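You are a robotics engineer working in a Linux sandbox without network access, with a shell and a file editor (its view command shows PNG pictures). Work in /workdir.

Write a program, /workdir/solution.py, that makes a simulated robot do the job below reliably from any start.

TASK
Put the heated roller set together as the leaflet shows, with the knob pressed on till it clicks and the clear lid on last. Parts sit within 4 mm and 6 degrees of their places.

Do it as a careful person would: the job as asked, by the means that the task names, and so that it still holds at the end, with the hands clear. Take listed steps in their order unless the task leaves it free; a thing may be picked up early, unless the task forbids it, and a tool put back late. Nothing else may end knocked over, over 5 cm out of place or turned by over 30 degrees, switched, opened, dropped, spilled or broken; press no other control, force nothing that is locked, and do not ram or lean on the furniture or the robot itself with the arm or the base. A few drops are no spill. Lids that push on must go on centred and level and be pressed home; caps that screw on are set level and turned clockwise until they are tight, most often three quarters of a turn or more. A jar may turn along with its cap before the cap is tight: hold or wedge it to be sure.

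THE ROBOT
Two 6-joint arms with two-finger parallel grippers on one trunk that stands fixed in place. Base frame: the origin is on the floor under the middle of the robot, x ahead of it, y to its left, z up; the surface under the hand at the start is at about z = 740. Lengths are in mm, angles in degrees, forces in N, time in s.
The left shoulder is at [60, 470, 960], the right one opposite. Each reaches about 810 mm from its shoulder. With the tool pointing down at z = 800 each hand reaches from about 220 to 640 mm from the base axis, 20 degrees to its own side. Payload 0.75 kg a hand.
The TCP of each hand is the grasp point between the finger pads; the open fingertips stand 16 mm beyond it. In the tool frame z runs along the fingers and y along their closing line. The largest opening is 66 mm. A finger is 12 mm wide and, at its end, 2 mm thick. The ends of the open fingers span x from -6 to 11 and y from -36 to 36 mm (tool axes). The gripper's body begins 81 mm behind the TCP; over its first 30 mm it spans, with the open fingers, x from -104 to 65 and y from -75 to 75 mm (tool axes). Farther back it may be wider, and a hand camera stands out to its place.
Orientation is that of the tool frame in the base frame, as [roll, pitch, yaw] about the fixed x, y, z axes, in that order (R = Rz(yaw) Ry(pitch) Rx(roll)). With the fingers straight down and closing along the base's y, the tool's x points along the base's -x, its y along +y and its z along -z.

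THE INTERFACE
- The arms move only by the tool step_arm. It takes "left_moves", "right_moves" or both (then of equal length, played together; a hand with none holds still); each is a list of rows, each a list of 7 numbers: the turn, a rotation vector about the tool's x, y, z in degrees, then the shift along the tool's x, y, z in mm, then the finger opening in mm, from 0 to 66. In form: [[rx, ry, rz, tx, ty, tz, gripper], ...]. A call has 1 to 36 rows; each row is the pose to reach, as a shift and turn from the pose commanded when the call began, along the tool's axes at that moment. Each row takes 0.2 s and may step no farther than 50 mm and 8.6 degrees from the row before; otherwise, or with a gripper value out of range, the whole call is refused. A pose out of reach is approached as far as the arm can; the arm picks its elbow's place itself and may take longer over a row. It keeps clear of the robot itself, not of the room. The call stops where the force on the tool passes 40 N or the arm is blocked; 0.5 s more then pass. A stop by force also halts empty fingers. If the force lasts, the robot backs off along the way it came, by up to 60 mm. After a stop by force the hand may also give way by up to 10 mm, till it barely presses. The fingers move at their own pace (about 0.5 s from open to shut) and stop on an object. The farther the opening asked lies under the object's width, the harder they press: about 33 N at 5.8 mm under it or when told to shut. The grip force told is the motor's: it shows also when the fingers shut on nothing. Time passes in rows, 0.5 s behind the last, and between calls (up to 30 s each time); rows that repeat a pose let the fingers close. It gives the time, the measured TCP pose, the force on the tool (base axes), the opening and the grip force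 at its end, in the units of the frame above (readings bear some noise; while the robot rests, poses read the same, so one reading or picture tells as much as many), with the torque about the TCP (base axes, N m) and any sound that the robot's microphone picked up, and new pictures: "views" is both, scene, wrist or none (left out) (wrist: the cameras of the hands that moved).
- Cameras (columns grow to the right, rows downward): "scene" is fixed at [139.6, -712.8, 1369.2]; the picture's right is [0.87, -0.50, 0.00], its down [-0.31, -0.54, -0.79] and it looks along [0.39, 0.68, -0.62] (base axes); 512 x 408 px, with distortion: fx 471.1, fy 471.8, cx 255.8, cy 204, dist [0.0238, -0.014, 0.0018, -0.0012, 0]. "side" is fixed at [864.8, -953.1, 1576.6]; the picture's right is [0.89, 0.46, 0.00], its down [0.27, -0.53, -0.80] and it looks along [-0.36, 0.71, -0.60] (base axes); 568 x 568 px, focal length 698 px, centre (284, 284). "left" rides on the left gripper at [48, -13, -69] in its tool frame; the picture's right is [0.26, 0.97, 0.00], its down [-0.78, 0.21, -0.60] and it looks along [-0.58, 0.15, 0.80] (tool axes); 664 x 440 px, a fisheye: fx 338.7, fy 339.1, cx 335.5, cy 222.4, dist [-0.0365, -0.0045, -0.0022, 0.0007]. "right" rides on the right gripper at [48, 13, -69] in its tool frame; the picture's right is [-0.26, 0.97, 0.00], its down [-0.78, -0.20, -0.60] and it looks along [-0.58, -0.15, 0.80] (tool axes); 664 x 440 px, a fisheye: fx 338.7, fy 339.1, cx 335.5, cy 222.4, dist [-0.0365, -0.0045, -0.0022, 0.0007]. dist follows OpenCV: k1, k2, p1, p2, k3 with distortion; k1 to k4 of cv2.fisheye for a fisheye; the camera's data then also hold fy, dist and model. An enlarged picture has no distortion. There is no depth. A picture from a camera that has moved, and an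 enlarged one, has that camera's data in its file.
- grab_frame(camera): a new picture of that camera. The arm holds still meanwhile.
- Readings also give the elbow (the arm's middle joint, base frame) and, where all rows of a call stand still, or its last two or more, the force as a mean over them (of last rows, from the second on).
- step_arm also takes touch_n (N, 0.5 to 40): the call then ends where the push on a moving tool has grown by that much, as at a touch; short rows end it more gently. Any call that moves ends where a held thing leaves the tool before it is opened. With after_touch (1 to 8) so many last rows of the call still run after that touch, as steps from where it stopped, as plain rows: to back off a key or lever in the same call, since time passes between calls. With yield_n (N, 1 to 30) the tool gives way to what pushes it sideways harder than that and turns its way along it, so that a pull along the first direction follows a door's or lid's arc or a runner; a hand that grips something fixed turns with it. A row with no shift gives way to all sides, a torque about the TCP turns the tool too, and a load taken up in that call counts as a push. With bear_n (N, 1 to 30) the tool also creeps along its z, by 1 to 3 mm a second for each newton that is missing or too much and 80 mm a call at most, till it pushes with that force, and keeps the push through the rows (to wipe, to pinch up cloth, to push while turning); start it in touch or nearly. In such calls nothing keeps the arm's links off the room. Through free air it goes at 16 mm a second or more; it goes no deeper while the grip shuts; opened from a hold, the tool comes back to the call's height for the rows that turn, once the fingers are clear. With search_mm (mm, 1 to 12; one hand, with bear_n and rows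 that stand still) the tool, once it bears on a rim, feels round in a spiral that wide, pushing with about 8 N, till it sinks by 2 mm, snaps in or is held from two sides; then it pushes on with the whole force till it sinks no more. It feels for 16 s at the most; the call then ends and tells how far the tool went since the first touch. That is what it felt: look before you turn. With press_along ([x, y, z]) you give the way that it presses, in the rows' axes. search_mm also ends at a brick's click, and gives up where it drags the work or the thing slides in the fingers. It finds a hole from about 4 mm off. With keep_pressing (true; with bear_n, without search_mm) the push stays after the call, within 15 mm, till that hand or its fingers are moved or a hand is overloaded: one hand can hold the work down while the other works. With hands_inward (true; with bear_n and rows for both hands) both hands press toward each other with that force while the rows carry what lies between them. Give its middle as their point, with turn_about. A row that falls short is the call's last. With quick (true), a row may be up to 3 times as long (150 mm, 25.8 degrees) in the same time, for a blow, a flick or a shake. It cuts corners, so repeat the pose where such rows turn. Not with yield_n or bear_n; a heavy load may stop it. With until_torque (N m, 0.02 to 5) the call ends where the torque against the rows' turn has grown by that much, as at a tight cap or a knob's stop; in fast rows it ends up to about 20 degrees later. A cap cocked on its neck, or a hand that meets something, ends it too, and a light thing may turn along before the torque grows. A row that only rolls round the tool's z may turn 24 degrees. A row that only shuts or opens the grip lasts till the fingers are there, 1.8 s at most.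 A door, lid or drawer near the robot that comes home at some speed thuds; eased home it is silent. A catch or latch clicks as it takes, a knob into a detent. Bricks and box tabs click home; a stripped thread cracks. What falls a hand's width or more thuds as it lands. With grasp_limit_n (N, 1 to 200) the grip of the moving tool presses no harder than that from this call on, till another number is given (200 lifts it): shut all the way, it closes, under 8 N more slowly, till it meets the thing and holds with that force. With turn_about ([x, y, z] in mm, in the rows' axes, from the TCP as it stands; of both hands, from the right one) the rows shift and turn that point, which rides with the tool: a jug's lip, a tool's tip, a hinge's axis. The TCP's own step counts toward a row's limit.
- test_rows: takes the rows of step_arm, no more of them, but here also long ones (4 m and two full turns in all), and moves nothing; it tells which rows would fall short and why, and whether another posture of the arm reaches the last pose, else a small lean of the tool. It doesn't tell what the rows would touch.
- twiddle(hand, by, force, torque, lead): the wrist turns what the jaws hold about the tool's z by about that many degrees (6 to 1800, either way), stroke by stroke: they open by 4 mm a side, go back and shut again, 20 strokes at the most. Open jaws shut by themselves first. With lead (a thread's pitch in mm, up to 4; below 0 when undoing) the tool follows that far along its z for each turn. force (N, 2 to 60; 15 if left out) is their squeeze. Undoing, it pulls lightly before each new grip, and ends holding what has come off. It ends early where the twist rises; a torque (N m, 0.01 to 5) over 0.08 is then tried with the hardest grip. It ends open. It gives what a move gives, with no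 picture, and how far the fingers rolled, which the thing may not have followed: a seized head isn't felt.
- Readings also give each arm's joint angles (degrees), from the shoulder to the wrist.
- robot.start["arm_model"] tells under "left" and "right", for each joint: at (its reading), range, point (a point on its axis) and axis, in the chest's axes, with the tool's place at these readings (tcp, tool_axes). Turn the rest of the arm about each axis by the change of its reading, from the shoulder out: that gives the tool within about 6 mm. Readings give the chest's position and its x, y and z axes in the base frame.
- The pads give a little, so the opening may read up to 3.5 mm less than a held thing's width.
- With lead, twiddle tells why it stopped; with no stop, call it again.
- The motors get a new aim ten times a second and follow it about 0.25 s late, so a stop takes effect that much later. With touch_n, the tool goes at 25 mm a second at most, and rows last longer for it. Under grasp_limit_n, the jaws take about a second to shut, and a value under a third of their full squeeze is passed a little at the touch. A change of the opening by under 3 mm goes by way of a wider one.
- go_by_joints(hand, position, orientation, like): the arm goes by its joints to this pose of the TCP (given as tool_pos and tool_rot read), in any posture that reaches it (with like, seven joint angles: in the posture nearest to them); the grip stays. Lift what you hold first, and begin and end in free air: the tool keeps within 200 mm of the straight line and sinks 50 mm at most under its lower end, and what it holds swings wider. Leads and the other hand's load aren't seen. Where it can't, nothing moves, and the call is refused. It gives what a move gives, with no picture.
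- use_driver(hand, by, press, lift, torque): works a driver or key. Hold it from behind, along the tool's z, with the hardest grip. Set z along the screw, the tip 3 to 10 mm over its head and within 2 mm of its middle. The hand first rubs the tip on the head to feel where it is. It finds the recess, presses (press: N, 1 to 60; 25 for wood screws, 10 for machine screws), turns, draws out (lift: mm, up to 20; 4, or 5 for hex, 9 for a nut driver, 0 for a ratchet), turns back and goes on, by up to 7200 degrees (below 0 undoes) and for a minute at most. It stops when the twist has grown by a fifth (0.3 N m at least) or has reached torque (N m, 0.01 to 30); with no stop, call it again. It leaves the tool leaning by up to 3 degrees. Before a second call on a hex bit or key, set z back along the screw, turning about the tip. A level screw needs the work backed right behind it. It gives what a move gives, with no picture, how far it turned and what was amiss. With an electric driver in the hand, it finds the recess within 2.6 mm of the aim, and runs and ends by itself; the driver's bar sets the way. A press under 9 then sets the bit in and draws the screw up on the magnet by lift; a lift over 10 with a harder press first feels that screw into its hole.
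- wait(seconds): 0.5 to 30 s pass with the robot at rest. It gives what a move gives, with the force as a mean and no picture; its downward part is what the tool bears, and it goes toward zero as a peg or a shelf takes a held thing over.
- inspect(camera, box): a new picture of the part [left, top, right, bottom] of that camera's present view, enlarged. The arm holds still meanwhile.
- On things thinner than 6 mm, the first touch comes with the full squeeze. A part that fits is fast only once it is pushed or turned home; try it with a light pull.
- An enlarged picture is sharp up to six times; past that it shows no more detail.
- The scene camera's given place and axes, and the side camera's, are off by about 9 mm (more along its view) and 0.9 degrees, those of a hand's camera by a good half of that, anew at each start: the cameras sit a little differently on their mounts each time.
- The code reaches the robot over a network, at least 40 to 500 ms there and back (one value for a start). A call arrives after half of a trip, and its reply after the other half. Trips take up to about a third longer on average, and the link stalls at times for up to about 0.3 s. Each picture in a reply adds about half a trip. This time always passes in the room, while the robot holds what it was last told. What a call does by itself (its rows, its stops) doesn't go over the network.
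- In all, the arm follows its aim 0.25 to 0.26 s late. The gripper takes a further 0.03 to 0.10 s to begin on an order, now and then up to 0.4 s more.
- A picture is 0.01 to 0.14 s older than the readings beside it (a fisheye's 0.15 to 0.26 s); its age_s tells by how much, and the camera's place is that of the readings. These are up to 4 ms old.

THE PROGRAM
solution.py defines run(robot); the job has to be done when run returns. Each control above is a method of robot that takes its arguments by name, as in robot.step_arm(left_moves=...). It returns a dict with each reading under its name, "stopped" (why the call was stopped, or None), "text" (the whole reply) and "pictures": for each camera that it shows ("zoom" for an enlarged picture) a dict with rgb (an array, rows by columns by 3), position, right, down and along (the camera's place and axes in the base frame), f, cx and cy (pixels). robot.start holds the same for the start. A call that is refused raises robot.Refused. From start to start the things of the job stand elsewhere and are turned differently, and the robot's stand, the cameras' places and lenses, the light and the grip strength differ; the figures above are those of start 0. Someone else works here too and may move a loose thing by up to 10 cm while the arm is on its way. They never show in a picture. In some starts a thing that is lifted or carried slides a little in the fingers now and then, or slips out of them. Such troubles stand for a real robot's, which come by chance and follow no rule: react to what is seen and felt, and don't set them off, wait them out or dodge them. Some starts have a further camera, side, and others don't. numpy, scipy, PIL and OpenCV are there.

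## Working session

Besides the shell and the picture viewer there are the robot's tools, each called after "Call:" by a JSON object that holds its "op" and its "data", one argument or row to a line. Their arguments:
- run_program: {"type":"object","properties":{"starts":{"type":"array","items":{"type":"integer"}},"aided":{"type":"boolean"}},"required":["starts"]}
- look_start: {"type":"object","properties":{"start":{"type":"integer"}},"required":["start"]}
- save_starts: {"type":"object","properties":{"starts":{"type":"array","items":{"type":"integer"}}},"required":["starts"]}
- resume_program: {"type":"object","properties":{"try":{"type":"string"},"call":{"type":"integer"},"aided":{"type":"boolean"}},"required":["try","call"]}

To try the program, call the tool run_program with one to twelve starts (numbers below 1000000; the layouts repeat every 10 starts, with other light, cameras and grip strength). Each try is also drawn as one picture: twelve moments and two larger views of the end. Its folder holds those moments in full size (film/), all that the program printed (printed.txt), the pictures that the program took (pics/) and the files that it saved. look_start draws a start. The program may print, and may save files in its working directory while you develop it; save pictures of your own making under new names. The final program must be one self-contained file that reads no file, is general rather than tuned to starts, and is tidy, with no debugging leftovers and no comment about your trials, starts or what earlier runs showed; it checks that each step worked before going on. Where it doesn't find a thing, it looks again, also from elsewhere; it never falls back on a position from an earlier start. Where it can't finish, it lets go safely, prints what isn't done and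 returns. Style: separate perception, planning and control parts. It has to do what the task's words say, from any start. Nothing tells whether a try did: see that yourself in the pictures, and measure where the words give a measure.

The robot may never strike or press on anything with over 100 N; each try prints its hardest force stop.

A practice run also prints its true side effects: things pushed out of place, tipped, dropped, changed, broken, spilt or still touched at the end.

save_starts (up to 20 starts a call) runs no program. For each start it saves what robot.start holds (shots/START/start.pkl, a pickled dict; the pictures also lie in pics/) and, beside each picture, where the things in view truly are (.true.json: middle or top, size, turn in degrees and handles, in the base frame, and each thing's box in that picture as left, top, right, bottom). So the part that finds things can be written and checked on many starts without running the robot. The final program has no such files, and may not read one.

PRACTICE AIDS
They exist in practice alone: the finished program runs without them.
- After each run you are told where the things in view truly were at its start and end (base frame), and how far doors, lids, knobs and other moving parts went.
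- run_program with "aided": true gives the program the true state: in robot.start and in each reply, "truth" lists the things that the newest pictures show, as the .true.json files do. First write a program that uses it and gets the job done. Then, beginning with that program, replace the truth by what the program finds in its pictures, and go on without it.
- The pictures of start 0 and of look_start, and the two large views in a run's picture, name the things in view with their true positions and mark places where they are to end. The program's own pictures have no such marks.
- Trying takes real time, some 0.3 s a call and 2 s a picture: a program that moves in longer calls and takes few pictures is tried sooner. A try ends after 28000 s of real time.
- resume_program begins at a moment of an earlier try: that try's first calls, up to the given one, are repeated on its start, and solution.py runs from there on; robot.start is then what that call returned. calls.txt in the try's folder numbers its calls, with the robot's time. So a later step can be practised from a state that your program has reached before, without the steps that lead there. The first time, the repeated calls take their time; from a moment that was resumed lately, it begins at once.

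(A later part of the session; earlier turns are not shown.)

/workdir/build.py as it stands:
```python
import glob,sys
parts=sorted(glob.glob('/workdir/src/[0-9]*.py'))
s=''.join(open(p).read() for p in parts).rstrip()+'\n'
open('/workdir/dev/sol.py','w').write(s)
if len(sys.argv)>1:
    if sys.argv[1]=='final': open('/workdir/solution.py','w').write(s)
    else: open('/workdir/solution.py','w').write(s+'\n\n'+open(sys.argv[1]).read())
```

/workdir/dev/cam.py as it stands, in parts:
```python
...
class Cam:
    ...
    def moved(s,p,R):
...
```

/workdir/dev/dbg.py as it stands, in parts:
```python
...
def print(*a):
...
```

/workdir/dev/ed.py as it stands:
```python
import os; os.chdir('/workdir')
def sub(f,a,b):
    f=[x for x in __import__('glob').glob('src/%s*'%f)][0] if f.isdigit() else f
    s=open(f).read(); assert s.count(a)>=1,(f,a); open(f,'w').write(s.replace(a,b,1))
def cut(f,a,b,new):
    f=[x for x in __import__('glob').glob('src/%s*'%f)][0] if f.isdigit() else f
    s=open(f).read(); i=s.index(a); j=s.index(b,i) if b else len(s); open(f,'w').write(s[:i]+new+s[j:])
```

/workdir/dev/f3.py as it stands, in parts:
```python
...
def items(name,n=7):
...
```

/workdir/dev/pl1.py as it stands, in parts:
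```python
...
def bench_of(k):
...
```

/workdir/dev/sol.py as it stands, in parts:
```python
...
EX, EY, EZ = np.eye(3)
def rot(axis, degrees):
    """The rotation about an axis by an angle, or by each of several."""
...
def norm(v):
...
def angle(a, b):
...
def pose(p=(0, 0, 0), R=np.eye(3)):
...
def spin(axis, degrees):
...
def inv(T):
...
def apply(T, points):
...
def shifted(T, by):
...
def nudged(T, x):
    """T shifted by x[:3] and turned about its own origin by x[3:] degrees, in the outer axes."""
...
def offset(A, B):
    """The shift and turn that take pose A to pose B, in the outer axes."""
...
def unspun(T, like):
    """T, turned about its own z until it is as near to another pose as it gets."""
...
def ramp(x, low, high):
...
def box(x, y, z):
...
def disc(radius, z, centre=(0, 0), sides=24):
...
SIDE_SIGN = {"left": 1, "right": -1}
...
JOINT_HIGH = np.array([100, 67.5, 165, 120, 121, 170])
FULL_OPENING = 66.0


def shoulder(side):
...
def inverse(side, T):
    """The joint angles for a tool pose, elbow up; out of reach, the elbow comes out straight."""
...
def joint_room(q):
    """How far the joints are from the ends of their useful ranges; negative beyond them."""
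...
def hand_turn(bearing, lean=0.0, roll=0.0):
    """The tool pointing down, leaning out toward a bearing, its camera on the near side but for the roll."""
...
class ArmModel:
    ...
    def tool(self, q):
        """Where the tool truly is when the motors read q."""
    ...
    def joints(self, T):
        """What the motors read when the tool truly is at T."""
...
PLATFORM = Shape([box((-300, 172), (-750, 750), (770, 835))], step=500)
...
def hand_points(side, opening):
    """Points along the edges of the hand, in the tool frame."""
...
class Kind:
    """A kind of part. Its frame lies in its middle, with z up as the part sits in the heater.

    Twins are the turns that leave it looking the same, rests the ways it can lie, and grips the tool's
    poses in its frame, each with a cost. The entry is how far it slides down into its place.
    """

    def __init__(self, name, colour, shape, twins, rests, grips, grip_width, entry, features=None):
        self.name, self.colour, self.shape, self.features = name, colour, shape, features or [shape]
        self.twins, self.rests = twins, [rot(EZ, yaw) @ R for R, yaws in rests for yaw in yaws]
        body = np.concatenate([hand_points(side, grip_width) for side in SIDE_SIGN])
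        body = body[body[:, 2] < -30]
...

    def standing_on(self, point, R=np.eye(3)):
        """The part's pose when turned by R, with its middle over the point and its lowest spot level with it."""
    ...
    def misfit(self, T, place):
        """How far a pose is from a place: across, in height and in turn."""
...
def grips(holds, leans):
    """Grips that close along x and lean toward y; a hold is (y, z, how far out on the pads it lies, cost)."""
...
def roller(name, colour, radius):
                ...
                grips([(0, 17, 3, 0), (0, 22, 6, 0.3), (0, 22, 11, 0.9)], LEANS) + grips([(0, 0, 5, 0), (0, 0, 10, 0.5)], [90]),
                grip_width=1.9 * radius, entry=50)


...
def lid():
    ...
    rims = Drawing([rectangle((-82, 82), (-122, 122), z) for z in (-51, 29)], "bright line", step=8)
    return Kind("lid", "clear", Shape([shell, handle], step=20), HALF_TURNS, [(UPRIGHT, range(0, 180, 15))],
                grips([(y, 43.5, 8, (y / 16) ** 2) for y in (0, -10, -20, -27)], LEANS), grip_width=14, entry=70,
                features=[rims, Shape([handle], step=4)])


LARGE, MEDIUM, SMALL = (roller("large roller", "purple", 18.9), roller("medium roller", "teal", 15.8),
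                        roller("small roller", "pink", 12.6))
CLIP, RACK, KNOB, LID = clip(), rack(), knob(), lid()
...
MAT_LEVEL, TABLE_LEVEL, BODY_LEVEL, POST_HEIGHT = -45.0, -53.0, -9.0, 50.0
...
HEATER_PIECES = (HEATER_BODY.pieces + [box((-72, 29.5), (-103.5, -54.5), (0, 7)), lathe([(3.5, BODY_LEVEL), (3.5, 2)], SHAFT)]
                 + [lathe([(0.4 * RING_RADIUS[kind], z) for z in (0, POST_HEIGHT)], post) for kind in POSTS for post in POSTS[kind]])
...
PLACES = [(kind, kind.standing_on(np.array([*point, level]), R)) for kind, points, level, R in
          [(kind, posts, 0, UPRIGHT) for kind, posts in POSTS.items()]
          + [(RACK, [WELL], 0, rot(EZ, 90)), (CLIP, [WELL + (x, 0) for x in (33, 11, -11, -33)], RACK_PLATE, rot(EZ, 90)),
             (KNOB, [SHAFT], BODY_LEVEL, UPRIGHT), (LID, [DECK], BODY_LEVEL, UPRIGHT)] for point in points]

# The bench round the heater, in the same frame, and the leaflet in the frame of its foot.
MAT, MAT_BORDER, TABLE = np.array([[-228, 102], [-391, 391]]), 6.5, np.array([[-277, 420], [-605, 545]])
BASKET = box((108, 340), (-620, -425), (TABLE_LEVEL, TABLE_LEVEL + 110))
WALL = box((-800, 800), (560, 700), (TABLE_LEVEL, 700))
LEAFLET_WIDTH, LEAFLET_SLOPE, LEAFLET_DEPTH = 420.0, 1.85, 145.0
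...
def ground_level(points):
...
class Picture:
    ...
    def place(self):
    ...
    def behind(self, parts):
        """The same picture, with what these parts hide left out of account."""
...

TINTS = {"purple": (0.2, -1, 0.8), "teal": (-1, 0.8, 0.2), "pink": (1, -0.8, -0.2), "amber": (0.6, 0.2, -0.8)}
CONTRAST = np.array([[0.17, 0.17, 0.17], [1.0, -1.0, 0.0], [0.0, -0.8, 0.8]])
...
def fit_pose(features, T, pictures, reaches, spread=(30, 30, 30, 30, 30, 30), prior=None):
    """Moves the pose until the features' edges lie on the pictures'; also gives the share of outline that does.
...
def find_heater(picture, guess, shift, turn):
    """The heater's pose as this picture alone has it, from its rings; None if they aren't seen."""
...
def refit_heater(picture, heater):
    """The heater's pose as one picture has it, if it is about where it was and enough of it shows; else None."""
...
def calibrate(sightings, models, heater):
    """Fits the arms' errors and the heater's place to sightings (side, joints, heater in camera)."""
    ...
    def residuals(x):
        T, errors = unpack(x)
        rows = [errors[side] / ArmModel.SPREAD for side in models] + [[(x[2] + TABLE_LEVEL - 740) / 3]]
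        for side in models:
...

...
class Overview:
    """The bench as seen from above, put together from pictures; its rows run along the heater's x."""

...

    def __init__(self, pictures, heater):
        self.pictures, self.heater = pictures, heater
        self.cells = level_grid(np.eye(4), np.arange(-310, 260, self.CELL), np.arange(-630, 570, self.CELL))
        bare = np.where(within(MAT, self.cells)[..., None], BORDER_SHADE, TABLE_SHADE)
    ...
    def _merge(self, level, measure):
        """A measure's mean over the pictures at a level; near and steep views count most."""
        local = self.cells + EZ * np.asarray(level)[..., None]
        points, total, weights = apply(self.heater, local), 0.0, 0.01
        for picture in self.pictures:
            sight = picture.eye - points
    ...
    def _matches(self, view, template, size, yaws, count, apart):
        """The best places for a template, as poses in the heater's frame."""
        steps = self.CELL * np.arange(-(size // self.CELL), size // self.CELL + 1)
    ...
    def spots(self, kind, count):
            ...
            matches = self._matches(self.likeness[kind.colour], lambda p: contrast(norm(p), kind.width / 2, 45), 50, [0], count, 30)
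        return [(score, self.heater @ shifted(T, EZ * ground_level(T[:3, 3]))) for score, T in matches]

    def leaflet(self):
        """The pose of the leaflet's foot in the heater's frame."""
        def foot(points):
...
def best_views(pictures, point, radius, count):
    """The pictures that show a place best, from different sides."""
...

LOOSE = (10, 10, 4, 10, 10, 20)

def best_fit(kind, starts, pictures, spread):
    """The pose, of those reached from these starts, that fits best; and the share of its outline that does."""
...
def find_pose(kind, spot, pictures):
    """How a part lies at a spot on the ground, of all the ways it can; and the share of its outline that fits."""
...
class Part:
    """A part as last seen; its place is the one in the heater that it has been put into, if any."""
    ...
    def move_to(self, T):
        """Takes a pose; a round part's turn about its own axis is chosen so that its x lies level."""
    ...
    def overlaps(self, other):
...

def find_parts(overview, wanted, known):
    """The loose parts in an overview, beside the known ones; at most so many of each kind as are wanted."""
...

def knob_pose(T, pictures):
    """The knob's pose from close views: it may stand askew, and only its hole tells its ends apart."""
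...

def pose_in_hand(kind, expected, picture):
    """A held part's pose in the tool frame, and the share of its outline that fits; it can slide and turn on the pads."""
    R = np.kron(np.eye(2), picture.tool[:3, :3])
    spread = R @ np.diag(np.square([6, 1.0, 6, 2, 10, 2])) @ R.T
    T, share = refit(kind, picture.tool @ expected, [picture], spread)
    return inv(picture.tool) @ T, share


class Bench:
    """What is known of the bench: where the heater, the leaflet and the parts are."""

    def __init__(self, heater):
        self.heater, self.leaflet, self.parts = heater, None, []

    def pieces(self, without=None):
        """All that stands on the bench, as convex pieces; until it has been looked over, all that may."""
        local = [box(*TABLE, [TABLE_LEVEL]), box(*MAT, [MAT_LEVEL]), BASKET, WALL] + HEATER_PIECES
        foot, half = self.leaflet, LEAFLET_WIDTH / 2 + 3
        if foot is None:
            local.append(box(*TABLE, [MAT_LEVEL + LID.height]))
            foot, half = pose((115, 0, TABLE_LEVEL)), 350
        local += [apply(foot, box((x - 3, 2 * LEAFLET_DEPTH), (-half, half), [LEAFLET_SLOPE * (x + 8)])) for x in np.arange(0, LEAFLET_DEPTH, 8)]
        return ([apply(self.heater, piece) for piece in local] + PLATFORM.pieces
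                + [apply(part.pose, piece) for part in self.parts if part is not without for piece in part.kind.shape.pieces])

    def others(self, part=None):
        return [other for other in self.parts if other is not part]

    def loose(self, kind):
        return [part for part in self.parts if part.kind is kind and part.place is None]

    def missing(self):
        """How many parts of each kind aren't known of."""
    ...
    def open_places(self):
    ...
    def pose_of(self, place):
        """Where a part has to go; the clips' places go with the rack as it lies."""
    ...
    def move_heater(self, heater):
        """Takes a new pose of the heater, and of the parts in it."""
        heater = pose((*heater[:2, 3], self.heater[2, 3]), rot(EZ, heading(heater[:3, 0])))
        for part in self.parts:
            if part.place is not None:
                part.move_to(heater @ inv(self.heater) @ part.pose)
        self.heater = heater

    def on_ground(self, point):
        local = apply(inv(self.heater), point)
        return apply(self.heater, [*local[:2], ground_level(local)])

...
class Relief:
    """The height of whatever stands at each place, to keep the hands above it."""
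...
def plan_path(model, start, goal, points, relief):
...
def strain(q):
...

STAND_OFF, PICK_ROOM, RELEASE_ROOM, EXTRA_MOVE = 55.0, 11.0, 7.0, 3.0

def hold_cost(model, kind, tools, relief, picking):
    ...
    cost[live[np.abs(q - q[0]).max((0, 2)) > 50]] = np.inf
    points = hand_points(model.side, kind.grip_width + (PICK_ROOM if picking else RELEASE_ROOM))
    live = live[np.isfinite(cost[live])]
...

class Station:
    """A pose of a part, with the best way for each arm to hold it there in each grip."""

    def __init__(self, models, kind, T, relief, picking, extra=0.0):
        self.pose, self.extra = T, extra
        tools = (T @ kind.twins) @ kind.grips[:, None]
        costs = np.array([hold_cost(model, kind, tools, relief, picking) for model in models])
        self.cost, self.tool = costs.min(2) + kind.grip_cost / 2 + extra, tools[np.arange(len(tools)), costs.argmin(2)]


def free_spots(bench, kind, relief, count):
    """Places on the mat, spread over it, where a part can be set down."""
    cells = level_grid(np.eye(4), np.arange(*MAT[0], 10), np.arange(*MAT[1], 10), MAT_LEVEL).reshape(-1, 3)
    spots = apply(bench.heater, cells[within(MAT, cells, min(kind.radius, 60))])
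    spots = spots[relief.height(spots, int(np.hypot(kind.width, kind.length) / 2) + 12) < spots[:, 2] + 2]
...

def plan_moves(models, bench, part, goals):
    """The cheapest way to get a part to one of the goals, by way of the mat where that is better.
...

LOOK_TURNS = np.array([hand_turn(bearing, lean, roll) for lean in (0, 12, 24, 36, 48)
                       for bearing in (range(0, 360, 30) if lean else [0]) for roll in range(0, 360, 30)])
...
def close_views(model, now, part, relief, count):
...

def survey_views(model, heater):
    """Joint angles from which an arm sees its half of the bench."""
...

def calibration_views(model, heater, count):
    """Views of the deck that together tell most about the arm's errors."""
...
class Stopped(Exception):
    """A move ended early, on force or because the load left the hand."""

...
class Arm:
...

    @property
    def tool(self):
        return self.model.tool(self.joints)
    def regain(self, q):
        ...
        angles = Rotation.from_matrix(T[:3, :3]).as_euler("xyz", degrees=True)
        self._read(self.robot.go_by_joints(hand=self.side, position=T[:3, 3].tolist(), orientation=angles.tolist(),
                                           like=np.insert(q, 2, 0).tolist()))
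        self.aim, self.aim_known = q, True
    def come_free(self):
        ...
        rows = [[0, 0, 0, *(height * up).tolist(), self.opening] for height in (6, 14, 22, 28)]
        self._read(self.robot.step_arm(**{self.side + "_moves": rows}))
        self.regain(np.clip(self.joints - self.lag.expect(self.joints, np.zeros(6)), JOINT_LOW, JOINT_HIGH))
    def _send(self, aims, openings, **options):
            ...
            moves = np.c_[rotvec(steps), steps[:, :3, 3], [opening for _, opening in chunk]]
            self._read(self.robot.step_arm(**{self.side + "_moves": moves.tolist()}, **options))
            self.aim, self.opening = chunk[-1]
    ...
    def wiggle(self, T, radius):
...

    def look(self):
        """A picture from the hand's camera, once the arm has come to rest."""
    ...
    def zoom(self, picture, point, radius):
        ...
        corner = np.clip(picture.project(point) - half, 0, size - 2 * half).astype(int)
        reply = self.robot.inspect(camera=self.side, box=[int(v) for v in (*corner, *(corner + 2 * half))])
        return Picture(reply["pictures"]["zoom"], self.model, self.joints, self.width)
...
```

```bash
cd /workdir && cat > /tmp/e1.py <<'EOF'
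import sys; sys.path.insert(0,'/workdir/dev')
from ed import *
sub('30','''    poses in its frame, each with a cost. The entry is how far it slides down into its place.
    """

    def __init__(self, name, colour, shape, twins, rests, grips, grip_width, entry, features=None):
        self.name, self.colour, self.shape, self.features = name, colour, shape, features or [shape]
        self.twins, self.rests = twins, [rot(EZ, yaw) @ R for R, yaws in rests for yaw in yaws]
''','''    poses in its frame, each with a cost. The entry is how far it slides down into its place. It may be
    let go there as high as its slack, or at one of its slants, and drops home by its weight.
    """

    def __init__(self, name, colour, shape, twins, rests, grips, grip_width, entry,
                 slack=2.8, slants=(), release_room=7.0, features=None):
        self.name, self.colour, self.shape, self.features = name, colour, shape, features or [shape]
        self.twins, self.rests = twins, [rot(EZ, yaw) @ R for R, yaws in rests for yaw in yaws]
        self.uprights = [R for R in self.rests if R[2, 2] > 0.9]
        self.slack, self.slants, self.release_opening = slack, [(np.eye(4), 0.0), *slants], grip_width + release_room
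''')
sub('30','grip_width=1.9 * radius, entry=50)','grip_width=1.9 * radius, entry=50, slack=13)')
sub('30','''    return Kind("lid",''','''    near_edge = pose(shell.min(0) * (1, 0, 1))
    return Kind("lid",''')
sub('30','''grip_width=14, entry=70,
                features''','''grip_width=14, entry=70,
                slants=[(near_edge @ spin(EY, -tilt) @ inv(near_edge), tilt / 2) for tilt in (2, 4, 6, 8)], release_room=26,
                features''')
sub('50','def pieces(self, without=None):','def pieces(self, without=()):')
sub('50','if part is not without for','if part not in without for')
sub('60','STAND_OFF, PICK_ROOM, RELEASE_ROOM, EXTRA_MOVE = 55.0, 11.0, 7.0, 3.0','STAND_OFF, PICK_ROOM = 55.0, 11.0\nEXTRA_MOVE, AWKWARD = 3.0, 9.0')
sub('60','kind.grip_width + (PICK_ROOM if picking else RELEASE_ROOM))','kind.grip_width + PICK_ROOM if picking else kind.release_opening)')
sub('60','self.pose, self.extra = T, extra','self.pose, self.picking = T, picking')
cut('60','def plan_moves(','LOOK_TURNS =','''Goal = collections.namedtuple("Goal", "pose on_ground cost")
Move = collections.namedtuple("Move", "cost part arm tool end", defaults=(None, None, None))


def goals_in_place(bench, place):
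    return [Goal(bench.pose_of(place) @ slant, False, cost) for slant, cost in PLACES[place][0].slants]


def goals_on_mat(bench, kind, relief, turns, count):
    return [Goal(kind.standing_on(spot, R), True, 0.0) for spot in free_spots(bench, kind, relief, count) for R in turns]


def plan_moves(models, bench, part, goals, ignoring=()):
    """The first move of the cheapest way to get a part to one of the goals, by way of the mat where that is better."""
    kind, relief = part.kind, Relief(bench.pieces(without=[part, *ignoring]))
    start = Station(models, kind, Goal(part.pose, True, 0.0), relief)
    ends = [(Station(models, kind, goal, relief), 0.0) for goal in goals if np.isfinite(start.cost).any()]
    if not any(np.isfinite(end.cost).any() for end, _ in ends):
        return Move(np.inf, part)

    def onward(station):
        return min(((station.cost + end.cost).min() + rest, k) for k, (end, rest) in enumerate(ends))

    for good_enough, turns, count in ((EXTRA_MOVE + 1.5, kind.uprights, 14), (4 * EXTRA_MOVE, kind.rests, 4)):
        if onward(start)[0] > good_enough:
            stops = [Station(models, kind, goal, relief) for goal in goals_on_mat(bench, kind, relief, turns, count)]
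            ends += [(stop, onward(stop)[0] + EXTRA_MOVE) for stop in stops]
    cost, k = onward(start)
    best = np.unravel_index((start.cost + ends[k][0].cost).argmin(), start.cost.shape)
    return Move(cost, part, best[0], start.tool[best], ends[k][0].goal)


def with_room(models, bench, move, goals, depth=2):
    """This move, or that of a loose neighbour out of the hand's way where that makes it much easier."""
    part = move.part
    near = sorted((other for other in bench.others(part) if other.place is None), key=lambda other: norm(other.middle - part.middle))
    for count, neighbour in enumerate(near[:8] if depth and move.cost > AWKWARD else [], 1):
        freed = plan_moves(models, bench, part, goals, ignoring=near[:count])
        if freed.cost + EXTRA_MOVE < move.cost:
            hand = hand_points(models[freed.arm].side, FULL_OPENING)
            room = Relief(bench.pieces() + [apply(freed.tool, np.r_[hand, hand - STAND_OFF * EZ])])
            spots = goals_on_mat(bench, neighbour.kind, room, neighbour.kind.uprights, 10)
            away = with_room(models, bench, plan_moves(models, bench, neighbour, spots), spots, depth - 1)
            return min(move, away._replace(cost=away.cost + EXTRA_MOVE + freed.cost), key=lambda option: option.cost)
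    return move


''')
cut('60','class Station:','def free_spots','''class Station:
    """A pose of a part, with the best way for each arm to hold it there in each grip."""

    def __init__(self, models, kind, goal, relief):
        tools = (goal.pose @ kind.twins) @ kind.grips[:, None]
        costs = np.array([hold_cost(model, kind, tools, relief, goal.on_ground) for model in models])
        self.goal, self.tool = goal, tools[np.arange(len(tools)), costs.argmin(2)]
        self.cost = costs.min(2) + kind.grip_cost / 2 + goal.cost


''')
EOF
python3 /tmp/e1.py && python3 build.py && cat > dev/pl2.py <<'EOF'
from pl1 import *
def play(B,M,tag):
    t0=time.time()
    for K in (LARGE,MEDIUM,SMALL,RACK,CLIP,KNOB,LID):
        mine=sorted([i for i in B.open_places() if PLACES[i][0] is K],key=lambda i:-min(norm(B.pose_of(i)[:3,3]-shoulder(s)) for s in SIDE_SIGN)); line=[]
        for i in mine:
            G=goals_in_place(B,i); txt=''
            for _ in range(6):
                mv=with_room(M,B,min((plan_moves(M,B,p,G) for p in B.loose(K)),key=lambda m:m.cost),G)
                txt+=' %.1f'%mv.cost
                if not np.isfinite(mv.cost): mv.part.move_to(B.pose_of(i)); mv.part.place=i; break
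                tw=(mv.end.pose@mv.part.kind.twins)@(inv(mv.part.pose)@mv.tool); q=M[mv.arm].joints(tw); q=q[strain(q).argmin()]
                txt+='%s%s%.0f/%.0f>%.0f'%('' if mv.part.kind is K else '['+mv.part.kind.name[:2]+']',M[mv.arm].side[0],angle(mv.tool[:3,2],-EZ),M[mv.arm].joints(mv.tool)[2],q[2])
                mv.part.move_to(mv.end.pose)
                if not mv.end.on_ground:
                    if mv.end.cost: txt+=' slant%.0f'%(2*mv.end.cost)
                    mv.part.place=i; break
            line.append(txt)
        print(tag,K.name[:6],' |'.join(line),flush=True)
    print('time %.0f'%(time.time()-t0))
if __name__=='__main__':
    for k in [int(a) for a in sys.argv[1:]]: play(*bench_of(k),k)
EOF
cd dev && (OMP_NUM_THREADS=1 python3 pl2.py 0 > /tmp/a.txt 2>&1 & OMP_NUM_THREADS=1 python3 pl2.py 5 > /tmp/b.txt 2>&1; wait; cat /tmp/a.txt /tmp/b.txt)
```

```text
0 large   0.7r52/106>50 | 3.7r1/110>58 0.7l45/70>49 | 3.3r1/75>58 0.3l38/69>59 | 13.6[me]r21/61>78 8.5[sm]r22/63>60 5.4r41/49>50 0.2l22/83>52
0 medium  0.2l30/92>58 | 0.1l22/60>60 | 3.0r1/60>56 0.0l12/61>58
0 small   0.1l22/71>61 | 1.7l57/47>83 | 4.4r39/123>73 0.0l0/77>59
0 rack  0.4r38/101>49
0 clip  0.8r58/70>50 | 1.7r38/50>41 | 3.8l1/57>84 0.8r38/60>50 | 4.8l22/73>72 0.7r38/75>57
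0 knob  0.1l16/133>59
0 lid  3.8l30/112>48 slant4
time 31
5 large   4.6r63/126>39 | 1.8l51/66>44 | 1.2r57/83>47 | 3.8r37/54>86 0.5l45/68>50
5 medium  1.3r51/76>44 | 3.4r1/119>65 0.4l38/56>52 | 3.5r38/54>84 0.2l30/64>55
5 small   0.3l38/71>54 | 2.1r69/98>58 | 3.1r12/63>61 0.1l22/56>58
5 rack  5.1l55/127>43 0.4r45/79>56
5 clip  0.9r58/73>49 | 3.9l2/110>58 0.9r51/70>54 | 5.6l1/136>60 0.9r52/81>49 | 5.6l2/126>60 0.8r52/81>57
5 knob  0.8l41/115>54
5 lid  10.0l22/56>115 6.9l69/134>38 slant6
time 36
```

```bash
cd /workdir && grep -h "plan 16" runs/019*/log.txt | tr '\n' ' '; cat > dev/tint.py <<'EOF'
from tr import *
import sol
data=[]
for k in (21,24,26,27,28,29):
    t=Trace(19,k); P=[t.pic(i,final=True) for i in range(33)]; B,M=t.bench(t.pics[33]['state'])
    data.append((k,P,B))
def test(K,name,tint):
    sol.TINTS[name]=tint; out=[]
    for k,P,B in data:
        sh=[]
        for p in B.parts:
            if p.kind is K:
                V=best_views([x.behind(B.others(p)) for x in P],B.on_ground(p.middle),0.6*K.radius,5)
                sh.append(fit_pose(K.features,p.pose,V,(4,3,2,1.5),LOOSE)[1])
        out.append('%.2f/%.2f'%(np.mean(sh),min(sh)))
    print(name,tint,' '.join(out),flush=True)
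for tint in [(0.2,-1,0.8),(0.5,-1,0.5),(0.7,-1,0.3),(0.3,-1.5,1.2),(0.75,-1.5,0.75),(1.0,-1.5,0.5),(0.9,-1.8,0.9)]: test(LARGE,'purple',tint)
for tint in [(-1,0.8,0.2),(-1,1,0),(-1.3,1.3,0)]: test(MEDIUM,'teal',tint)
test(SMALL,'pink',(1,-0.8,-0.2)); test(CLIP,'amber',(0.6,0.2,-0.8))
EOF
cd dev && OMP_NUM_THREADS=1 python3 tint.py
```

```text
[507 p131] plan 16 0.7 direct [550 p139] plan 16 3.6 via [564 p142] plan 16 0.6 direct [567 p143] plan 16 0.6 direct [551 p128] plan 16 1.5 direct [586 p139] plan 16 0.6 direct [534 p137] plan 16 2.8 direct [566 p156] plan 16 0.8 direct purple (0.2, -1, 0.8) 0.77/0.70 0.86/0.68 0.84/0.67 0.87/0.81 0.86/0.70 0.73/0.60
purple (0.5, -1, 0.5) 0.80/0.75 0.85/0.71 0.86/0.73 0.87/0.79 0.86/0.74 0.75/0.59
purple (0.7, -1, 0.3) 0.80/0.71 0.84/0.72 0.85/0.76 0.87/0.77 0.84/0.77 0.74/0.55
purple (0.3, -1.5, 1.2) 0.79/0.75 0.87/0.72 0.86/0.72 0.88/0.81 0.89/0.77 0.74/0.59
purple (0.75, -1.5, 0.75) 0.83/0.77 0.88/0.76 0.88/0.78 0.88/0.78 0.90/0.79 0.77/0.59
purple (1.0, -1.5, 0.5) 0.83/0.76 0.88/0.78 0.89/0.83 0.88/0.78 0.89/0.80 0.77/0.59
purple (0.9, -1.8, 0.9) 0.84/0.77 0.88/0.77 0.88/0.78 0.88/0.78 0.90/0.80 0.77/0.60
teal (-1, 0.8, 0.2) 0.85/0.76 0.87/0.85 0.83/0.73 0.84/0.81 0.87/0.85 0.84/0.75
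teal (-1, 1, 0) 0.85/0.77 0.90/0.87 0.85/0.78 0.85/0.82 0.89/0.89 0.85/0.79
teal (-1.3, 1.3, 0) 0.85/0.77 0.91/0.89 0.86/0.78 0.85/0.82 0.90/0.89 0.86/0.79
pink (1, -0.8, -0.2) 0.93/0.86 0.96/0.93 0.96/0.93 0.95/0.91 0.92/0.86 0.82/0.73
amber (0.6, 0.2, -0.8) 0.91/0.88 0.91/0.89 0.95/0.93 0.95/0.95 0.90/0.83 0.93/0.87
```

```bash
cd /workdir && cat > /tmp/e2.py <<'EOF'
import sys; sys.path.insert(0,'/workdir/dev')
from ed import *
sub('30','tilt / 2) for tilt in','2.5 + tilt / 2) for tilt in')
sub('30','# The bench round the heater, in the same frame, and the leaflet in the frame of its foot.','# The bench, in the frame that the heater has at first, and the leaflet in the frame of its foot.')
sub('40','"purple": (0.2, -1, 0.8), "teal": (-1, 0.8, 0.2)','"purple": (0.85, -1.35, 0.5), "teal": (-1.1, 1.1, 0)')
sub('40','''(x[2] + TABLE_LEVEL - 740) / 3''','''(x[2] + TABLE_LEVEL - TABLE_HEIGHT) / 3''')
sub('20','FULL_OPENING = 66.0','FULL_OPENING = 66.0\nTABLE_HEIGHT = 740.0')

# overview in the bench's frame
sub('50','''its rows run along the heater's x."""''','''its rows run along the bench's x."""''')
sub('50','''    def __init__(self, pictures, heater):
        self.pictures, self.heater = pictures, heater
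''','''    def __init__(self, pictures, bench):
        self.pictures, self.frame, self.heater = pictures, bench.frame, bench.heater
''')
sub('50','''        local = self.cells + EZ * np.asarray(level)[..., None]
        points, total, weights = apply(self.heater, local), 0.0, 0.01
''','''        points = apply(self.frame, self.cells + EZ * np.asarray(level)[..., None])
        local, total, weights = apply(inv(self.heater), points), 0.0, 0.01
''')
sub('50',"as poses in the heater's frame.","as poses in the bench's frame.")
sub('50','(score, self.heater @ shifted(T','(score, self.frame @ shifted(T')
sub('50',"foot in the heater's frame.","foot in the bench's frame.")
cut('50','def find_parts(','def knob_pose','''def agreement(kind, T, pictures):
    """The share of a part's outline that fits in the better pictures, each being allowed its own small error."""
    shares = [fit_pose(kind.features, T, [picture], (3, 2, 1.5), (1, 1, 1, 1, 1, 1))[1] for picture in pictures]
    return float(np.mean(sorted(shares)[len(shares) // 2 - 1:] if len(shares) > 2 else shares or [0]))


def refit(kind, T, pictures, spread):
    """Fits a pose that is nearly known, and searches round it if that doesn't do."""
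    if not pictures:
        return T, 0.0
    fit = fit_pose(kind.features, T, pictures, (6, 4, 3, 2, 1.5, 1.5), spread, prior=T)
    if fit[1] < 0.7:
        starts = [shifted(T, 8 * way) for way in np.r_[np.eye(3), -np.eye(3)]]
        other = best_fit(kind, starts, pictures, spread)
        fit = other if other[1] > fit[1] + 0.1 else fit
    return unspun(fit[0], T) if kind.round else fit[0], agreement(kind, fit[0], pictures) if len(pictures) > 1 else fit[1]


def find_parts(overview, bench, former):
    """Adds to the bench the parts that it lacks, from among the overview's spots and the parts' former poses."""
    for kind, count in bench.missing().items():
        views, found = [picture.behind(bench.parts) for picture in overview.pictures], []

        def consider(part, score):
            doubts = sum(other.kind is kind and norm(other.middle - part.middle) < 10 for other in bench.doubted)
            worth = part.share + 0.3 * score - 0.1 * doubts
            rivals = [entry for entry in found if entry[1].overlaps(part)]
            if not any(part.overlaps(other) for other in bench.parts) and all(worth > entry[0] for entry in rivals):
                found[:] = [entry for entry in found if entry not in rivals] + [(worth, part)]

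        for old in (part for part in former if part.kind is kind and count):
            consider(Part(kind, *refit(kind, old.pose, best_views(views, old.middle, 0.6 * kind.radius, 5), LOOSE)), 0.2)
        for score, spot in overview.spots(kind, count + 4) if count else []:
            pictures = best_views(views, spot[:3, 3], 0.6 * kind.radius, 5)
            if score > 0.15 and pictures and sum(worth > 0.95 for worth, _ in found) < count:
                consider(Part(kind, *find_pose(kind, spot, pictures)), score)
        bench.parts += [part for worth, part in sorted(found, key=lambda entry: -entry[0])[:count] if worth > 0.7]


''')
cut('50','def pose_in_hand(','    def others(','''def pose_in_hand(kind, expected, picture):
    """A held part's pose in the tool frame, and the share of its outline that fits; it can slide and turn on the pads."""
    R = np.kron(np.eye(2), picture.tool[:3, :3])
    spread = R @ np.diag(np.square([6, 1.0, 6, 2, 10, 2])) @ R.T
    T, share = refit(kind, picture.tool @ expected, [picture], spread)
    if share < 0.6:
        starts = [picture.tool @ pose(slide, rot(EY, turn)) @ expected
                  for turn in range(-75, 76, 15) for slide in box((-10, 0, 10), [0], (0, 10, 20))]
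        other = best_fit(kind, starts, [picture], spread)
        T, share = other if other[1] > share + 0.15 else (T, share)
    return inv(picture.tool) @ T, share


class Bench:
    """What is known of the bench: where it lies, and where the heater, the leaflet and the parts are."""

    def __init__(self, heater):
        self.frame = self.heater = heater
        self.leaflet, self.parts, self.doubted = None, [], []

    def pieces(self, without=()):
        """All that stands on the bench, as convex pieces; until it has been looked over, all that may."""
        local = [box(*TABLE, [TABLE_LEVEL]), box(*MAT, [MAT_LEVEL]), BASKET, WALL]
        foot, half = self.leaflet, LEAFLET_WIDTH / 2 + 3
        if foot is None:
            local.append(box(*TABLE, [MAT_LEVEL + LID.height]))
            foot, half = pose((115, 0, TABLE_LEVEL)), 350
        local += [apply(foot, box((x - 3, 2 * LEAFLET_DEPTH), (-half, half), [LEAFLET_SLOPE * (x + 8)])) for x in np.arange(0, LEAFLET_DEPTH, 8)]
        return ([apply(self.frame, piece) for piece in local] + [apply(self.heater, piece) for piece in HEATER_PIECES] + PLATFORM.pieces
                + [apply(part.pose, piece) for part in self.parts if part not in without for piece in part.kind.shape.pieces])

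''')
sub('50','''    def loose(self, kind):
        return [part for part in self.parts if part.kind is kind and part.place is None]
''','''    def loose(self, kind=None):
        return [part for part in self.parts if part.place is None and kind in (None, part.kind)]

    def placed(self):
        return [part for part in self.parts if part.place is not None]
''')
sub('50','''        for part in self.parts:
            if part.place is not None:
                part.move_to(heater @ inv(self.heater) @ part.pose)
''','''        for part in self.placed():
            part.move_to(heater @ inv(self.heater) @ part.pose)
''')
sub('50','''        local = apply(inv(self.heater), point)
        return apply(self.heater, [*local[:2], ground_level(local)])''','''        local = apply(inv(self.frame), point)
        return apply(self.frame, [*local[:2], ground_level(local)])

    def sits(self, part, place):
        """Whether a part lies in a place, well within what is allowed."""
        return bool((part.kind.misfit(part.pose, self.pose_of(place)) < SEATED).all())''')
sub('50','LOOSE = (10, 10, 4, 10, 10, 20)','LOOSE, IN_PLACE = (10, 10, 4, 10, 10, 20), (2, 2, 2, 3, 3, 4)\nSEATED = np.array([3.2, 2.6, 4.5])')
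sub('60','spots = apply(bench.heater, cells','spots = apply(bench.frame, cells')
sub('60','''    near = sorted((other for other in bench.others(part) if other.place is None), key=''','''    near = sorted((other for other in bench.loose() if other is not part), key=''')
cut('60','def survey_views(','def calibration_views','''def lookouts(side):
    """Joint angles from which an arm sees the middle of the bench from high up."""
    return [inverse(side, pose((x, SIDE_SIGN[side] * y, TABLE_HEIGHT + 300), hand_turn(0))) for x, y in ((400, 100), (330, 40), (420, 250))]


SURVEYS = [[(320, 130, 0), (450, 130, 0), (530, 240, 0), (560, 380, 0), (450, 390, 0), (320, 390, 0)],
           [(360, 60, -40), (500, 170, -70), (520, 300, -100), (520, 450, 40), (400, 470, 20), (300, 260, -60)],
           [(400, 20, 60), (480, 110, 100), (540, 300, 70), (560, 430, -40), (420, 330, 140), (300, 330, 60)]]


def survey_views(model, bench, round_number):
    """Joint angles from which an arm sees its half of the bench; other ones in each of three rounds."""
    side = SIDE_SIGN[model.side]
    q = np.array([model.joints(pose((x, side * y, bench.frame[2, 3] + 217), hand_turn(side * bearing)))
                  for x, y, bearing in SURVEYS[round_number % len(SURVEYS)]])
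    return q[joint_room(q) > 0]


''')

# control: refusals count as stops
sub('70','"""A move ended early, on force or because the load left the hand."""','"""A move was refused, or ended early on force or because the load left the hand."""')
sub('70','''    @property
    def tool(self):''','''    def _call(self, control, **arguments):
        try:
            return getattr(self.robot, control)(**arguments)
        except self.robot.Refused as refusal:
            raise Stopped(str(refusal)) from refusal

    @property
    def tool(self):''')
sub('70','''self.robot.go_by_joints(hand=self.side, position=T[:3, 3].tolist(), orientation=angles.tolist(),
                                           like=''','''self._call("go_by_joints", hand=self.side, position=T[:3, 3].tolist(), orientation=angles.tolist(),
                              like=''')
sub('70','self.robot.step_arm(**{self.side + "_moves": rows})','self._call("step_arm", **{self.side + "_moves": rows})')
sub('70','self.robot.step_arm(**{self.side + "_moves": moves.tolist()}, **options)','self._call("step_arm", **{self.side + "_moves": moves.tolist()}, **options)')
sub('70','self.robot.inspect(camera=self.side,','self._call("inspect", camera=self.side,')
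sub('70','''    def look(self):''','''    def holds(self, width):
        """Whether the shut fingers have a thing of about this width between them."""
        return width - 2.5 - width / 10 < self.width < width + 1.5 + width / 8

    def look(self):''')
EOF
python3 /tmp/e2.py && cat > src/80_job.py <<'EOF'
# ======================================================================================
# The job
# ======================================================================================

class Setback(Exception):
    """A step didn't go as planned; the job goes on from what is seen afterwards."""


class Job:
    """Decides what to do next from what is known of the bench, does it and checks it."""

    TRIES = 5

    def __init__(self, robot):
        self.arms = [Arm(robot, side) for side in SIDE_SIGN]
        self.models = [arm.model for arm in self.arms]
        self.bench = Bench(pose((500, 0, TABLE_HEIGHT - TABLE_LEVEL)))
        self.out, self.held, self.in_hand, self.taken_from = set(self.arms), None, None, None
        self.setbacks, self.surveys = collections.Counter(), 0

    # Getting about

    def relief(self):
        return Relief(self.bench.pieces(without=[self.held]))

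    def travel(self, arm, q, opening=None):
        """Takes an arm over all things to these joint angles, with the other arm out of the way."""
        for other in self.out - {arm}:
            self.park(other)
        self.out.add(arm)
        self.swing(arm, q, opening)

    def swing(self, arm, q, opening=None):
        points = hand_points(arm.side, arm.width)
        if opening is not None:
            points = np.r_[points, hand_points(arm.side, opening)]
        if self.held:
            points = np.r_[points, apply(self.in_hand, self.held.kind.shape.edge)]
        path = plan_path(arm.model, arm.joints, q, points, self.relief())
        arm.follow(path, None if opening is None else np.where(np.arange(len(path)) < len(path) // 2, arm.opening, opening))

    def park(self, arm):
        self.swing(arm, inverse(arm.side, pose((280, 420 * SIDE_SIGN[arm.side], 1050), hand_turn(0))))
        self.out.discard(arm)

    # Looking

    def view(self, arm, q):
        self.travel(arm, q, FULL_OPENING)
        return arm.look()

    def survey(self, arm):
        return [self.view(arm, q) for q in survey_views(arm.model, self.bench, self.surveys)]

    def get_bearings(self):
        """Finds the heater, measures both arms against it and finds the leaflet and the parts."""
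        bench, sightings, pictures = self.bench, [], []

        def sight(arm, q, shift, turn):
            pictures.append(self.view(arm, q))
            T = find_heater(pictures[-1], bench.heater, shift, turn)
            if T is not None:
                sightings.append((arm.side, arm.joints, inv(pictures[-1].pose) @ T))
                bench.frame = bench.heater = calibrate(sightings, dict(zip(SIDE_SIGN, self.models)), bench.heater if sightings[1:] else T)
            return T is not None

        for arm in self.arms:
            arm.regain(arm.joints)
        if not any(sight(arm, q, 280, 45) for arm in self.arms for q in lookouts(arm.side)):
            raise Setback("the heater isn't to be seen")
        for arm in self.arms:
            if sum(sight(arm, q, 50, 6) for q in calibration_views(arm.model, bench.heater, 10)) < 5:
                raise Setback("the %s hand's camera sees too little of the heater" % arm.side)
            pictures += self.survey(arm)
        for picture in pictures:
            picture.place()
        overview = Overview(pictures, bench)
        bench.leaflet = overview.leaflet()
        find_parts(overview, bench, [])

    def take_stock(self):
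        """Looks over the whole bench, from other places than last time, and finds the heater and the loose parts anew."""
        self.surveys += 1
        bench, former = self.bench, self.bench.loose()
        pictures = [picture for arm in sorted(self.arms, key=lambda arm: arm not in self.out) for picture in self.survey(arm)]
        views = [picture.behind(bench.parts) for picture in best_views(pictures, bench.heater[:3, 3], 100, 3)]
        if all(refit_heater(picture, bench.heater) is None for picture in views):
            sightings = (find_heater(picture, bench.heater, 120, 30) for picture in views)
            bench.move_heater(next((T for T in sightings if T is not None), bench.heater))
        bench.parts = bench.placed()
        find_seated(pictures, bench)
        find_parts(Overview(pictures, bench), bench, former)
        print('stock', '; '.join('%s t%.0f %.2f' % (p, angle(p.pose[:3, 2], EZ), p.share) for p in bench.loose()), bench.open_places())  #D

    def close_ups(self, part, count):
        """Enlarged pictures of a part from different sides, by the arm that sees it best."""
        arm = min(self.arms, key=lambda arm: norm(part.middle - shoulder(arm.side)) - 100 * (arm in self.out))
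        pictures = []
        for q in close_views(arm.model, arm.joints, part, self.relief(), count):
            picture = self.view(arm, q)
            pictures.append(picture if part.kind is LID else arm.zoom(picture, part.middle, part.kind.radius + 20))
        return [picture.behind(self.bench.others(part)) for picture in pictures]

    def examine(self, part):
        """Makes sure of how a loose part lies."""
        pictures, part.examined = self.close_ups(part, 3), True
        if pictures:
            T, part.share = knob_pose(part.pose, pictures) if part.kind is KNOB else refit(part.kind, part.pose, pictures, LOOSE)
            if part.share < 0.75 and part.kind is not KNOB:
                other, _ = find_pose(part.kind, pose(self.bench.on_ground(part.middle), part.pose[:3, :3]), pictures)
                T, part.share = max((T, part.share), (other, agreement(part.kind, other, pictures)), key=lambda fit: fit[1])
            print('examined', part, offset(part.pose, T), 't%.0f %.2f' % (angle(T[:3, 2], EZ), part.share))  #D
            part.move_to(T)
        if part.share < 0.5:
            self.bench.doubted.append(part)
            raise Setback("the %s isn't as it seemed" % part)

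    def local_shift(self, picture):
        """What takes places on the heater to where this picture has them; follows the heater if it has moved."""
        seen = refit_heater(picture.behind(self.bench.parts), self.bench.heater)
        if seen is None:
            print('  heater not seen')  #D
            return np.eye(4)
        off = offset(self.bench.heater, seen)
        print('  heater', off)  #D
        self.bench.move_heater(nudged(self.bench.heater, off * ramp(np.hypot(norm(off[:2]), 1.5 * off[5]), 0.5, 3)))
        return seen @ inv(self.bench.heater)

    def check_hold(self, arm):
        """Measures how the held part lies in the fingers; gives the picture."""
        kind, picture = self.held.kind, arm.look()
        if not arm.holds(kind.grip_width):
            raise Setback("the %s has slipped" % kind.name)
        T, share = pose_in_hand(kind, self.in_hand, picture)
        print("  hold", offset(self.in_hand, T), "%.2f w %.1f" % (share, arm.width))  #D
        if share > 0.45:
            self.in_hand = T
        self.held.move_to(arm.tool @ self.in_hand)
        return picture

    def check_place(self, picture, part, place):
        """Whether a part sits in its place: by this picture or, where that leaves a doubt, by closer ones."""
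        shift, expected = self.local_shift(picture), part.pose
        T, share = refit(part.kind, shift @ expected, [picture.behind(self.bench.others(part))], IN_PLACE)
        part.move_to(inv(shift) @ T)
        print("  left", part.kind.misfit(part.pose, self.bench.pose_of(place)), "%.2f" % share)  #D
        if share < 0.6 or not self.bench.sits(part, place):
            part.move_to(expected)
            T, share = refit(part.kind, expected, self.close_ups(part, 3), IN_PLACE)
            part.move_to(T)
            print("  left again", part.kind.misfit(part.pose, self.bench.pose_of(place)), "%.2f" % share)  #D
        return share > 0.45 and self.bench.sits(part, place)

    def check_all(self):
        """Looks whether all parts that were put in are still in their places."""
        arm = min(self.arms, key=lambda arm: arm not in self.out)
        pictures = [self.view(arm, q) for q in close_views(arm.model, arm.joints, Part(LID, self.bench.heater, 1), self.relief(), 3)]
        for part in self.bench.placed():
            seen = Part(part.kind, *refit(part.kind, part.pose, [p.behind(self.bench.others(part)) for p in pictures], IN_PLACE))
            print("  all", part.place, part.kind.misfit(seen.pose, self.bench.pose_of(part.place)), "%.2f" % seen.share)  #D
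            if seen.share < 0.45 or not self.bench.sits(seen, part.place):
                T, share = refit(part.kind, part.pose, self.close_ups(part, 3), IN_PLACE)
                part.move_to(T)
                print("  all again", part.kind.misfit(part.pose, self.bench.pose_of(part.place)), "%.2f" % share)  #D
                if share < 0.3 or share > 0.55 and not self.bench.sits(part, part.place):
                    part.place = None
        if self.bench.open_places()[1:]:
            raise Setback("a part has left its place")

    # Handling

    def pick(self, arm, part, tool):
        """Takes a part with the tool at this pose; doesn't if it lies otherwise than was planned for."""
        kind, before = part.kind, part.pose
        self.travel(arm, arm.model.joints(tool @ pose(-STAND_OFF * EZ)), kind.grip_width + PICK_ROOM)
        T, share = refit(kind, before, [arm.look().behind(self.bench.others(part))], (8, 8, 1.5, 4, 4, 12))
        off = offset(before, T)
        print("pick", part, arm.side, "lean %.0f" % angle(tool[:3, 2], -EZ), off, "%.2f" % share)  #D
        if share < 0.55 and not (part.examined and share > 0.35):
            if part.examined:
                raise Setback("the %s isn't there" % part)
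            self.examine(part)
            return False
        part.move_to(T)
        if norm(off[:3]) > 5 or norm(off[3:]) > 10:
            return False
        tool = T @ inv(before) @ tool
        arm.glide(tool @ pose(-22 * EZ))
        arm.settle(tool @ pose(-22 * EZ), (1.5, 1.5, 1.5))
        arm.glide(tool, 8)
        arm.settle(tool, (1.0, 1.2, 1.5), tries=3)
        arm.set_opening(0)
        print("  width %.1f" % arm.width, offset(tool, arm.tool))  #D
        if not arm.holds(kind.grip_width):
            arm.set_opening(kind.grip_width + PICK_ROOM)
            arm.glide(tool @ pose(-STAND_OFF * EZ), free=False)
            raise Setback("the fingers missed the %s" % part)
        self.held, self.in_hand, self.taken_from = part, inv(arm.tool) @ T, T
        arm.glide(shifted(arm.tool, 30 * EZ), free=False)
        self.check_hold(arm)
        return True

    def lower(self, arm, target, entry):
        """Lines the held part up over a pose and lowers it there; gives how far above it has stuck."""
        foot = self.held.kind.foot(target)
        frame, radii = self.in_hand @ inv(target) @ foot, [1.2, 2.2, 3.2] if entry else []

        def tool_at(height):
            return shifted(foot, EZ * height) @ inv(frame)

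        def height():
            return (arm.tool @ frame)[2, 3] - foot[2, 3]

        arm.glide(tool_at(entry + 4), 8)
        arm.settle(shifted(foot, EZ * (entry + 4)), (0.7, 1.5, 0.8) if entry else (1.5, 2, 1.5), frame, tries=5)
        print("  over", offset(shifted(foot, EZ * (entry + 4)), arm.tool @ frame), arm.joints[2].round())  #D
        for aim, enough in ((entry - 7, entry - 3.5), (0, 2.0), (-3, 2.0)):
            if height() > enough > 0:
                arm.glide(tool_at(aim), 8, free=False)
                print("  at %.0f" % aim, offset(foot, arm.tool @ frame))  #D
                while radii and height() > max(enough, 6 * (aim == 0)):
                    arm.wiggle(tool_at(height() - 7), radii.pop(0))
                    print("  WIGGLE", offset(foot, arm.tool @ frame))  #D
                if height() > max(aim, 0) + 6:
                    break
        return height()

    def press_home(self, arm):
        """Pushes the held knob down, harder and harder, until it clicks."""
        for force in (6, 12, 16, 20, 24, 28):
            if not arm.clicked:
                arm.bear(self.in_hand, force)
                print("  press", force, offset(self.bench.pose_of(15), arm.tool @ self.in_hand)[:3], arm.force)  #D
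        arm.bear(self.in_hand, 0)
        return arm.clicked

    def let_go(self, arm):
        part, self.held = self.held, None
        arm.set_opening(max(part.kind.release_opening, arm.width + 6))
        arm.glide(shifted(arm.tool, 45 * EZ), 10, free=False)

    def best_pose(self, arm, goals):
        """Of these goals for the held part and their twins, the pose that the arm reaches best, and its cost."""
        options = np.array([goal.pose for goal in goals])[:, None] @ self.held.kind.twins
        cost = hold_cost(arm.model, self.held.kind, options @ inv(self.in_hand), self.relief(), goals[0].on_ground)
        cost += np.array([[goal.cost] for goal in goals])
        return options.reshape(-1, 4, 4)[cost.argmin()], cost.min()

    def hover(self, arm, place):
        """Brings the held part over its place; gives the pose to lower it to, or None if the grip doesn't allow one."""
        for _ in range(4):
            target, cost = self.best_pose(arm, goals_in_place(self.bench, place))
            if not np.isfinite(cost):
                break
            before, relative = self.in_hand, inv(self.bench.pose_of(place)) @ target
            tool = shifted(target, EZ * (self.held.kind.entry + 12)) @ inv(before)
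            way = offset(arm.tool, tool)
            if norm(way[:2]) < 6 and norm(way[3:]) < 5:
                arm.glide(tool, 10, free=False)
            else:
                self.travel(arm, arm.model.joints(tool))
            shift = self.local_shift(self.check_hold(arm))
            if norm(offset(before, self.in_hand) / (4, 4, 4, 6, 6, 6)) < 1:
                return shift @ self.bench.pose_of(place) @ relative
        return None

    def insert(self, arm, place):
        """Puts the held part into its place; gives up, still holding it, if it won't go in."""
        part, kind = self.held, self.held.kind
        for aside in np.r_[np.zeros((2, 3)), disc(1.8, 0, sides=3) @ rot(EZ, 60 * self.setbacks[place])]:
            target, arm.clicked = self.hover(arm, place), False
            if target is None:
                break
            height = self.lower(arm, shifted(target, aside), kind.entry)
            if height < kind.slack and (kind is not KNOB or self.press_home(arm)):
                part.move_to(self.bench.pose_of(place))
                self.let_go(arm)
                if not self.check_place(arm.look(), part, place) and kind is not KNOB:
                    raise Setback("the %s doesn't sit in its place" % part)
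                part.place = place
                return True
            print("  JAM %.1f" % height)  #D
            arm.glide(shifted(target, EZ * (kind.entry + 12)) @ inv(self.in_hand), 10, free=False)
        return False

    def set_down(self, arm, planned=None):
        """Stands the held part on the mat: as planned if that can still be done, else wherever it can."""
        part, kind = self.held, self.held.kind
        target, cost = self.best_pose(arm, [planned]) if planned else (None, np.inf)
        for turns in (kind.uprights, kind.rests):
            if cost > AWKWARD:
                goals = [Goal(self.taken_from, True, AWKWARD)] + goals_on_mat(self.bench, kind, self.relief(), turns, 12)
                target, cost = self.best_pose(arm, goals)
        self.travel(arm, arm.model.joints(shifted(target, 15 * EZ) @ inv(self.in_hand)))
        self.check_hold(arm)
        self.lower(arm, target, 0)
        part.move_to(target)
        part.examined = False
        self.let_go(arm)

    # The steps in their order

    def fill(self, place):
        """Gets a part into this place, moving it or its neighbours to better spots first where that is needed."""
        kind = PLACES[place][0]
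        for _ in range(12):
            goals = goals_in_place(self.bench, place)
            moves = [plan_moves(self.models, self.bench, part, goals) for part in self.bench.loose(kind)]
            if not moves:
                raise Setback("no %s is to be seen" % kind.name)
            move = with_room(self.models, self.bench, min(moves, key=lambda option: option.cost), goals)
            part, feasible = move.part, np.isfinite(move.cost)
            print('plan', place, part, '%.1f' % move.cost, feasible and ('via' if move.end.on_ground else 'direct'))  #D
            if not part.examined and (part.kind is KNOB or part.share < 0.7 or not feasible):
                self.examine(part)
            elif not feasible:
                raise Setback("the %s can't be got at" % part)
            elif self.pick(arm := self.arms[move.arm], part, move.tool):
                if not move.end.on_ground and self.insert(arm, place):
                    return
                self.set_down(arm, move.end if move.end.on_ground else None)
        raise Setback("the %s won't go into its place" % kind.name)

    def next_place(self):
        """The leaflet's next place; of those for one kind, the farthest first."""
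        vacant = self.bench.open_places()
        kinds = [PLACES[place][0] for place in vacant]
        ready = [place for place, kind in zip(vacant, kinds) if self.setbacks[place] < self.TRIES
                 and not (kind is CLIP and RACK in kinds) and not (kind is LID and len(vacant) > 1)]
        ready = [place for place in ready if PLACES[place][0] is PLACES[ready[0]][0]]
        return max(ready, key=lambda place: min(norm(self.bench.pose_of(place)[:3, 3] - shoulder(side)) for side in SIDE_SIGN), default=None)

    def recover(self):
        """Frees the arms and the hands after a setback."""
        for arm in self.arms:
            if not arm.aim_known:
                arm.come_free()
        for arm in self.out if self.held else ():
            if arm.width > 1.5:
                self.held.kind.grip_width, width = arm.width, self.held.kind.grip_width
                self.set_down(arm)
            else:
                self.held.move_to(self.held.kind.standing_on(self.bench.on_ground(self.held.middle), self.held.pose[:3, :3]))
                self.held = None

    def assemble(self):
        """Fills the places one by one; after a setback, or while parts are missing, it first takes stock."""
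        upset = any(self.bench.missing().values())
        while (place := self.next_place()) is not None:
            try:
                if upset:
                    self.recover()
                    self.take_stock()
                    upset = False
                    continue
                if PLACES[place][0] is LID:
                    self.check_all()
                self.fill(place)
            except (Setback, Stopped) as trouble:
                print("SETBACK:", place, trouble)  #D
                self.setbacks[place] += 1
                upset = True

    def finish(self):
        """Puts down whatever is still held and takes both hands away from the bench."""
        for _ in range(self.TRIES):
            with contextlib.suppress(Setback, Stopped):
                self.recover()
                for arm in list(self.out):
                    self.park(arm)
                return


def run(robot):
    job = Job(robot)
    try:
        job.get_bearings()
        job.assemble()
    except (Setback, Stopped) as trouble:
        print("Gave up: %s." % trouble)
    job.finish()
    undone = collections.Counter(PLACES[place][0].name for place in job.bench.open_places())
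    print("Not in place: " + ", ".join("%d x %s" % item[::-1] for item in undone.items()) if undone else "The set is put together.")
EOF
```

```text
(no output)
```

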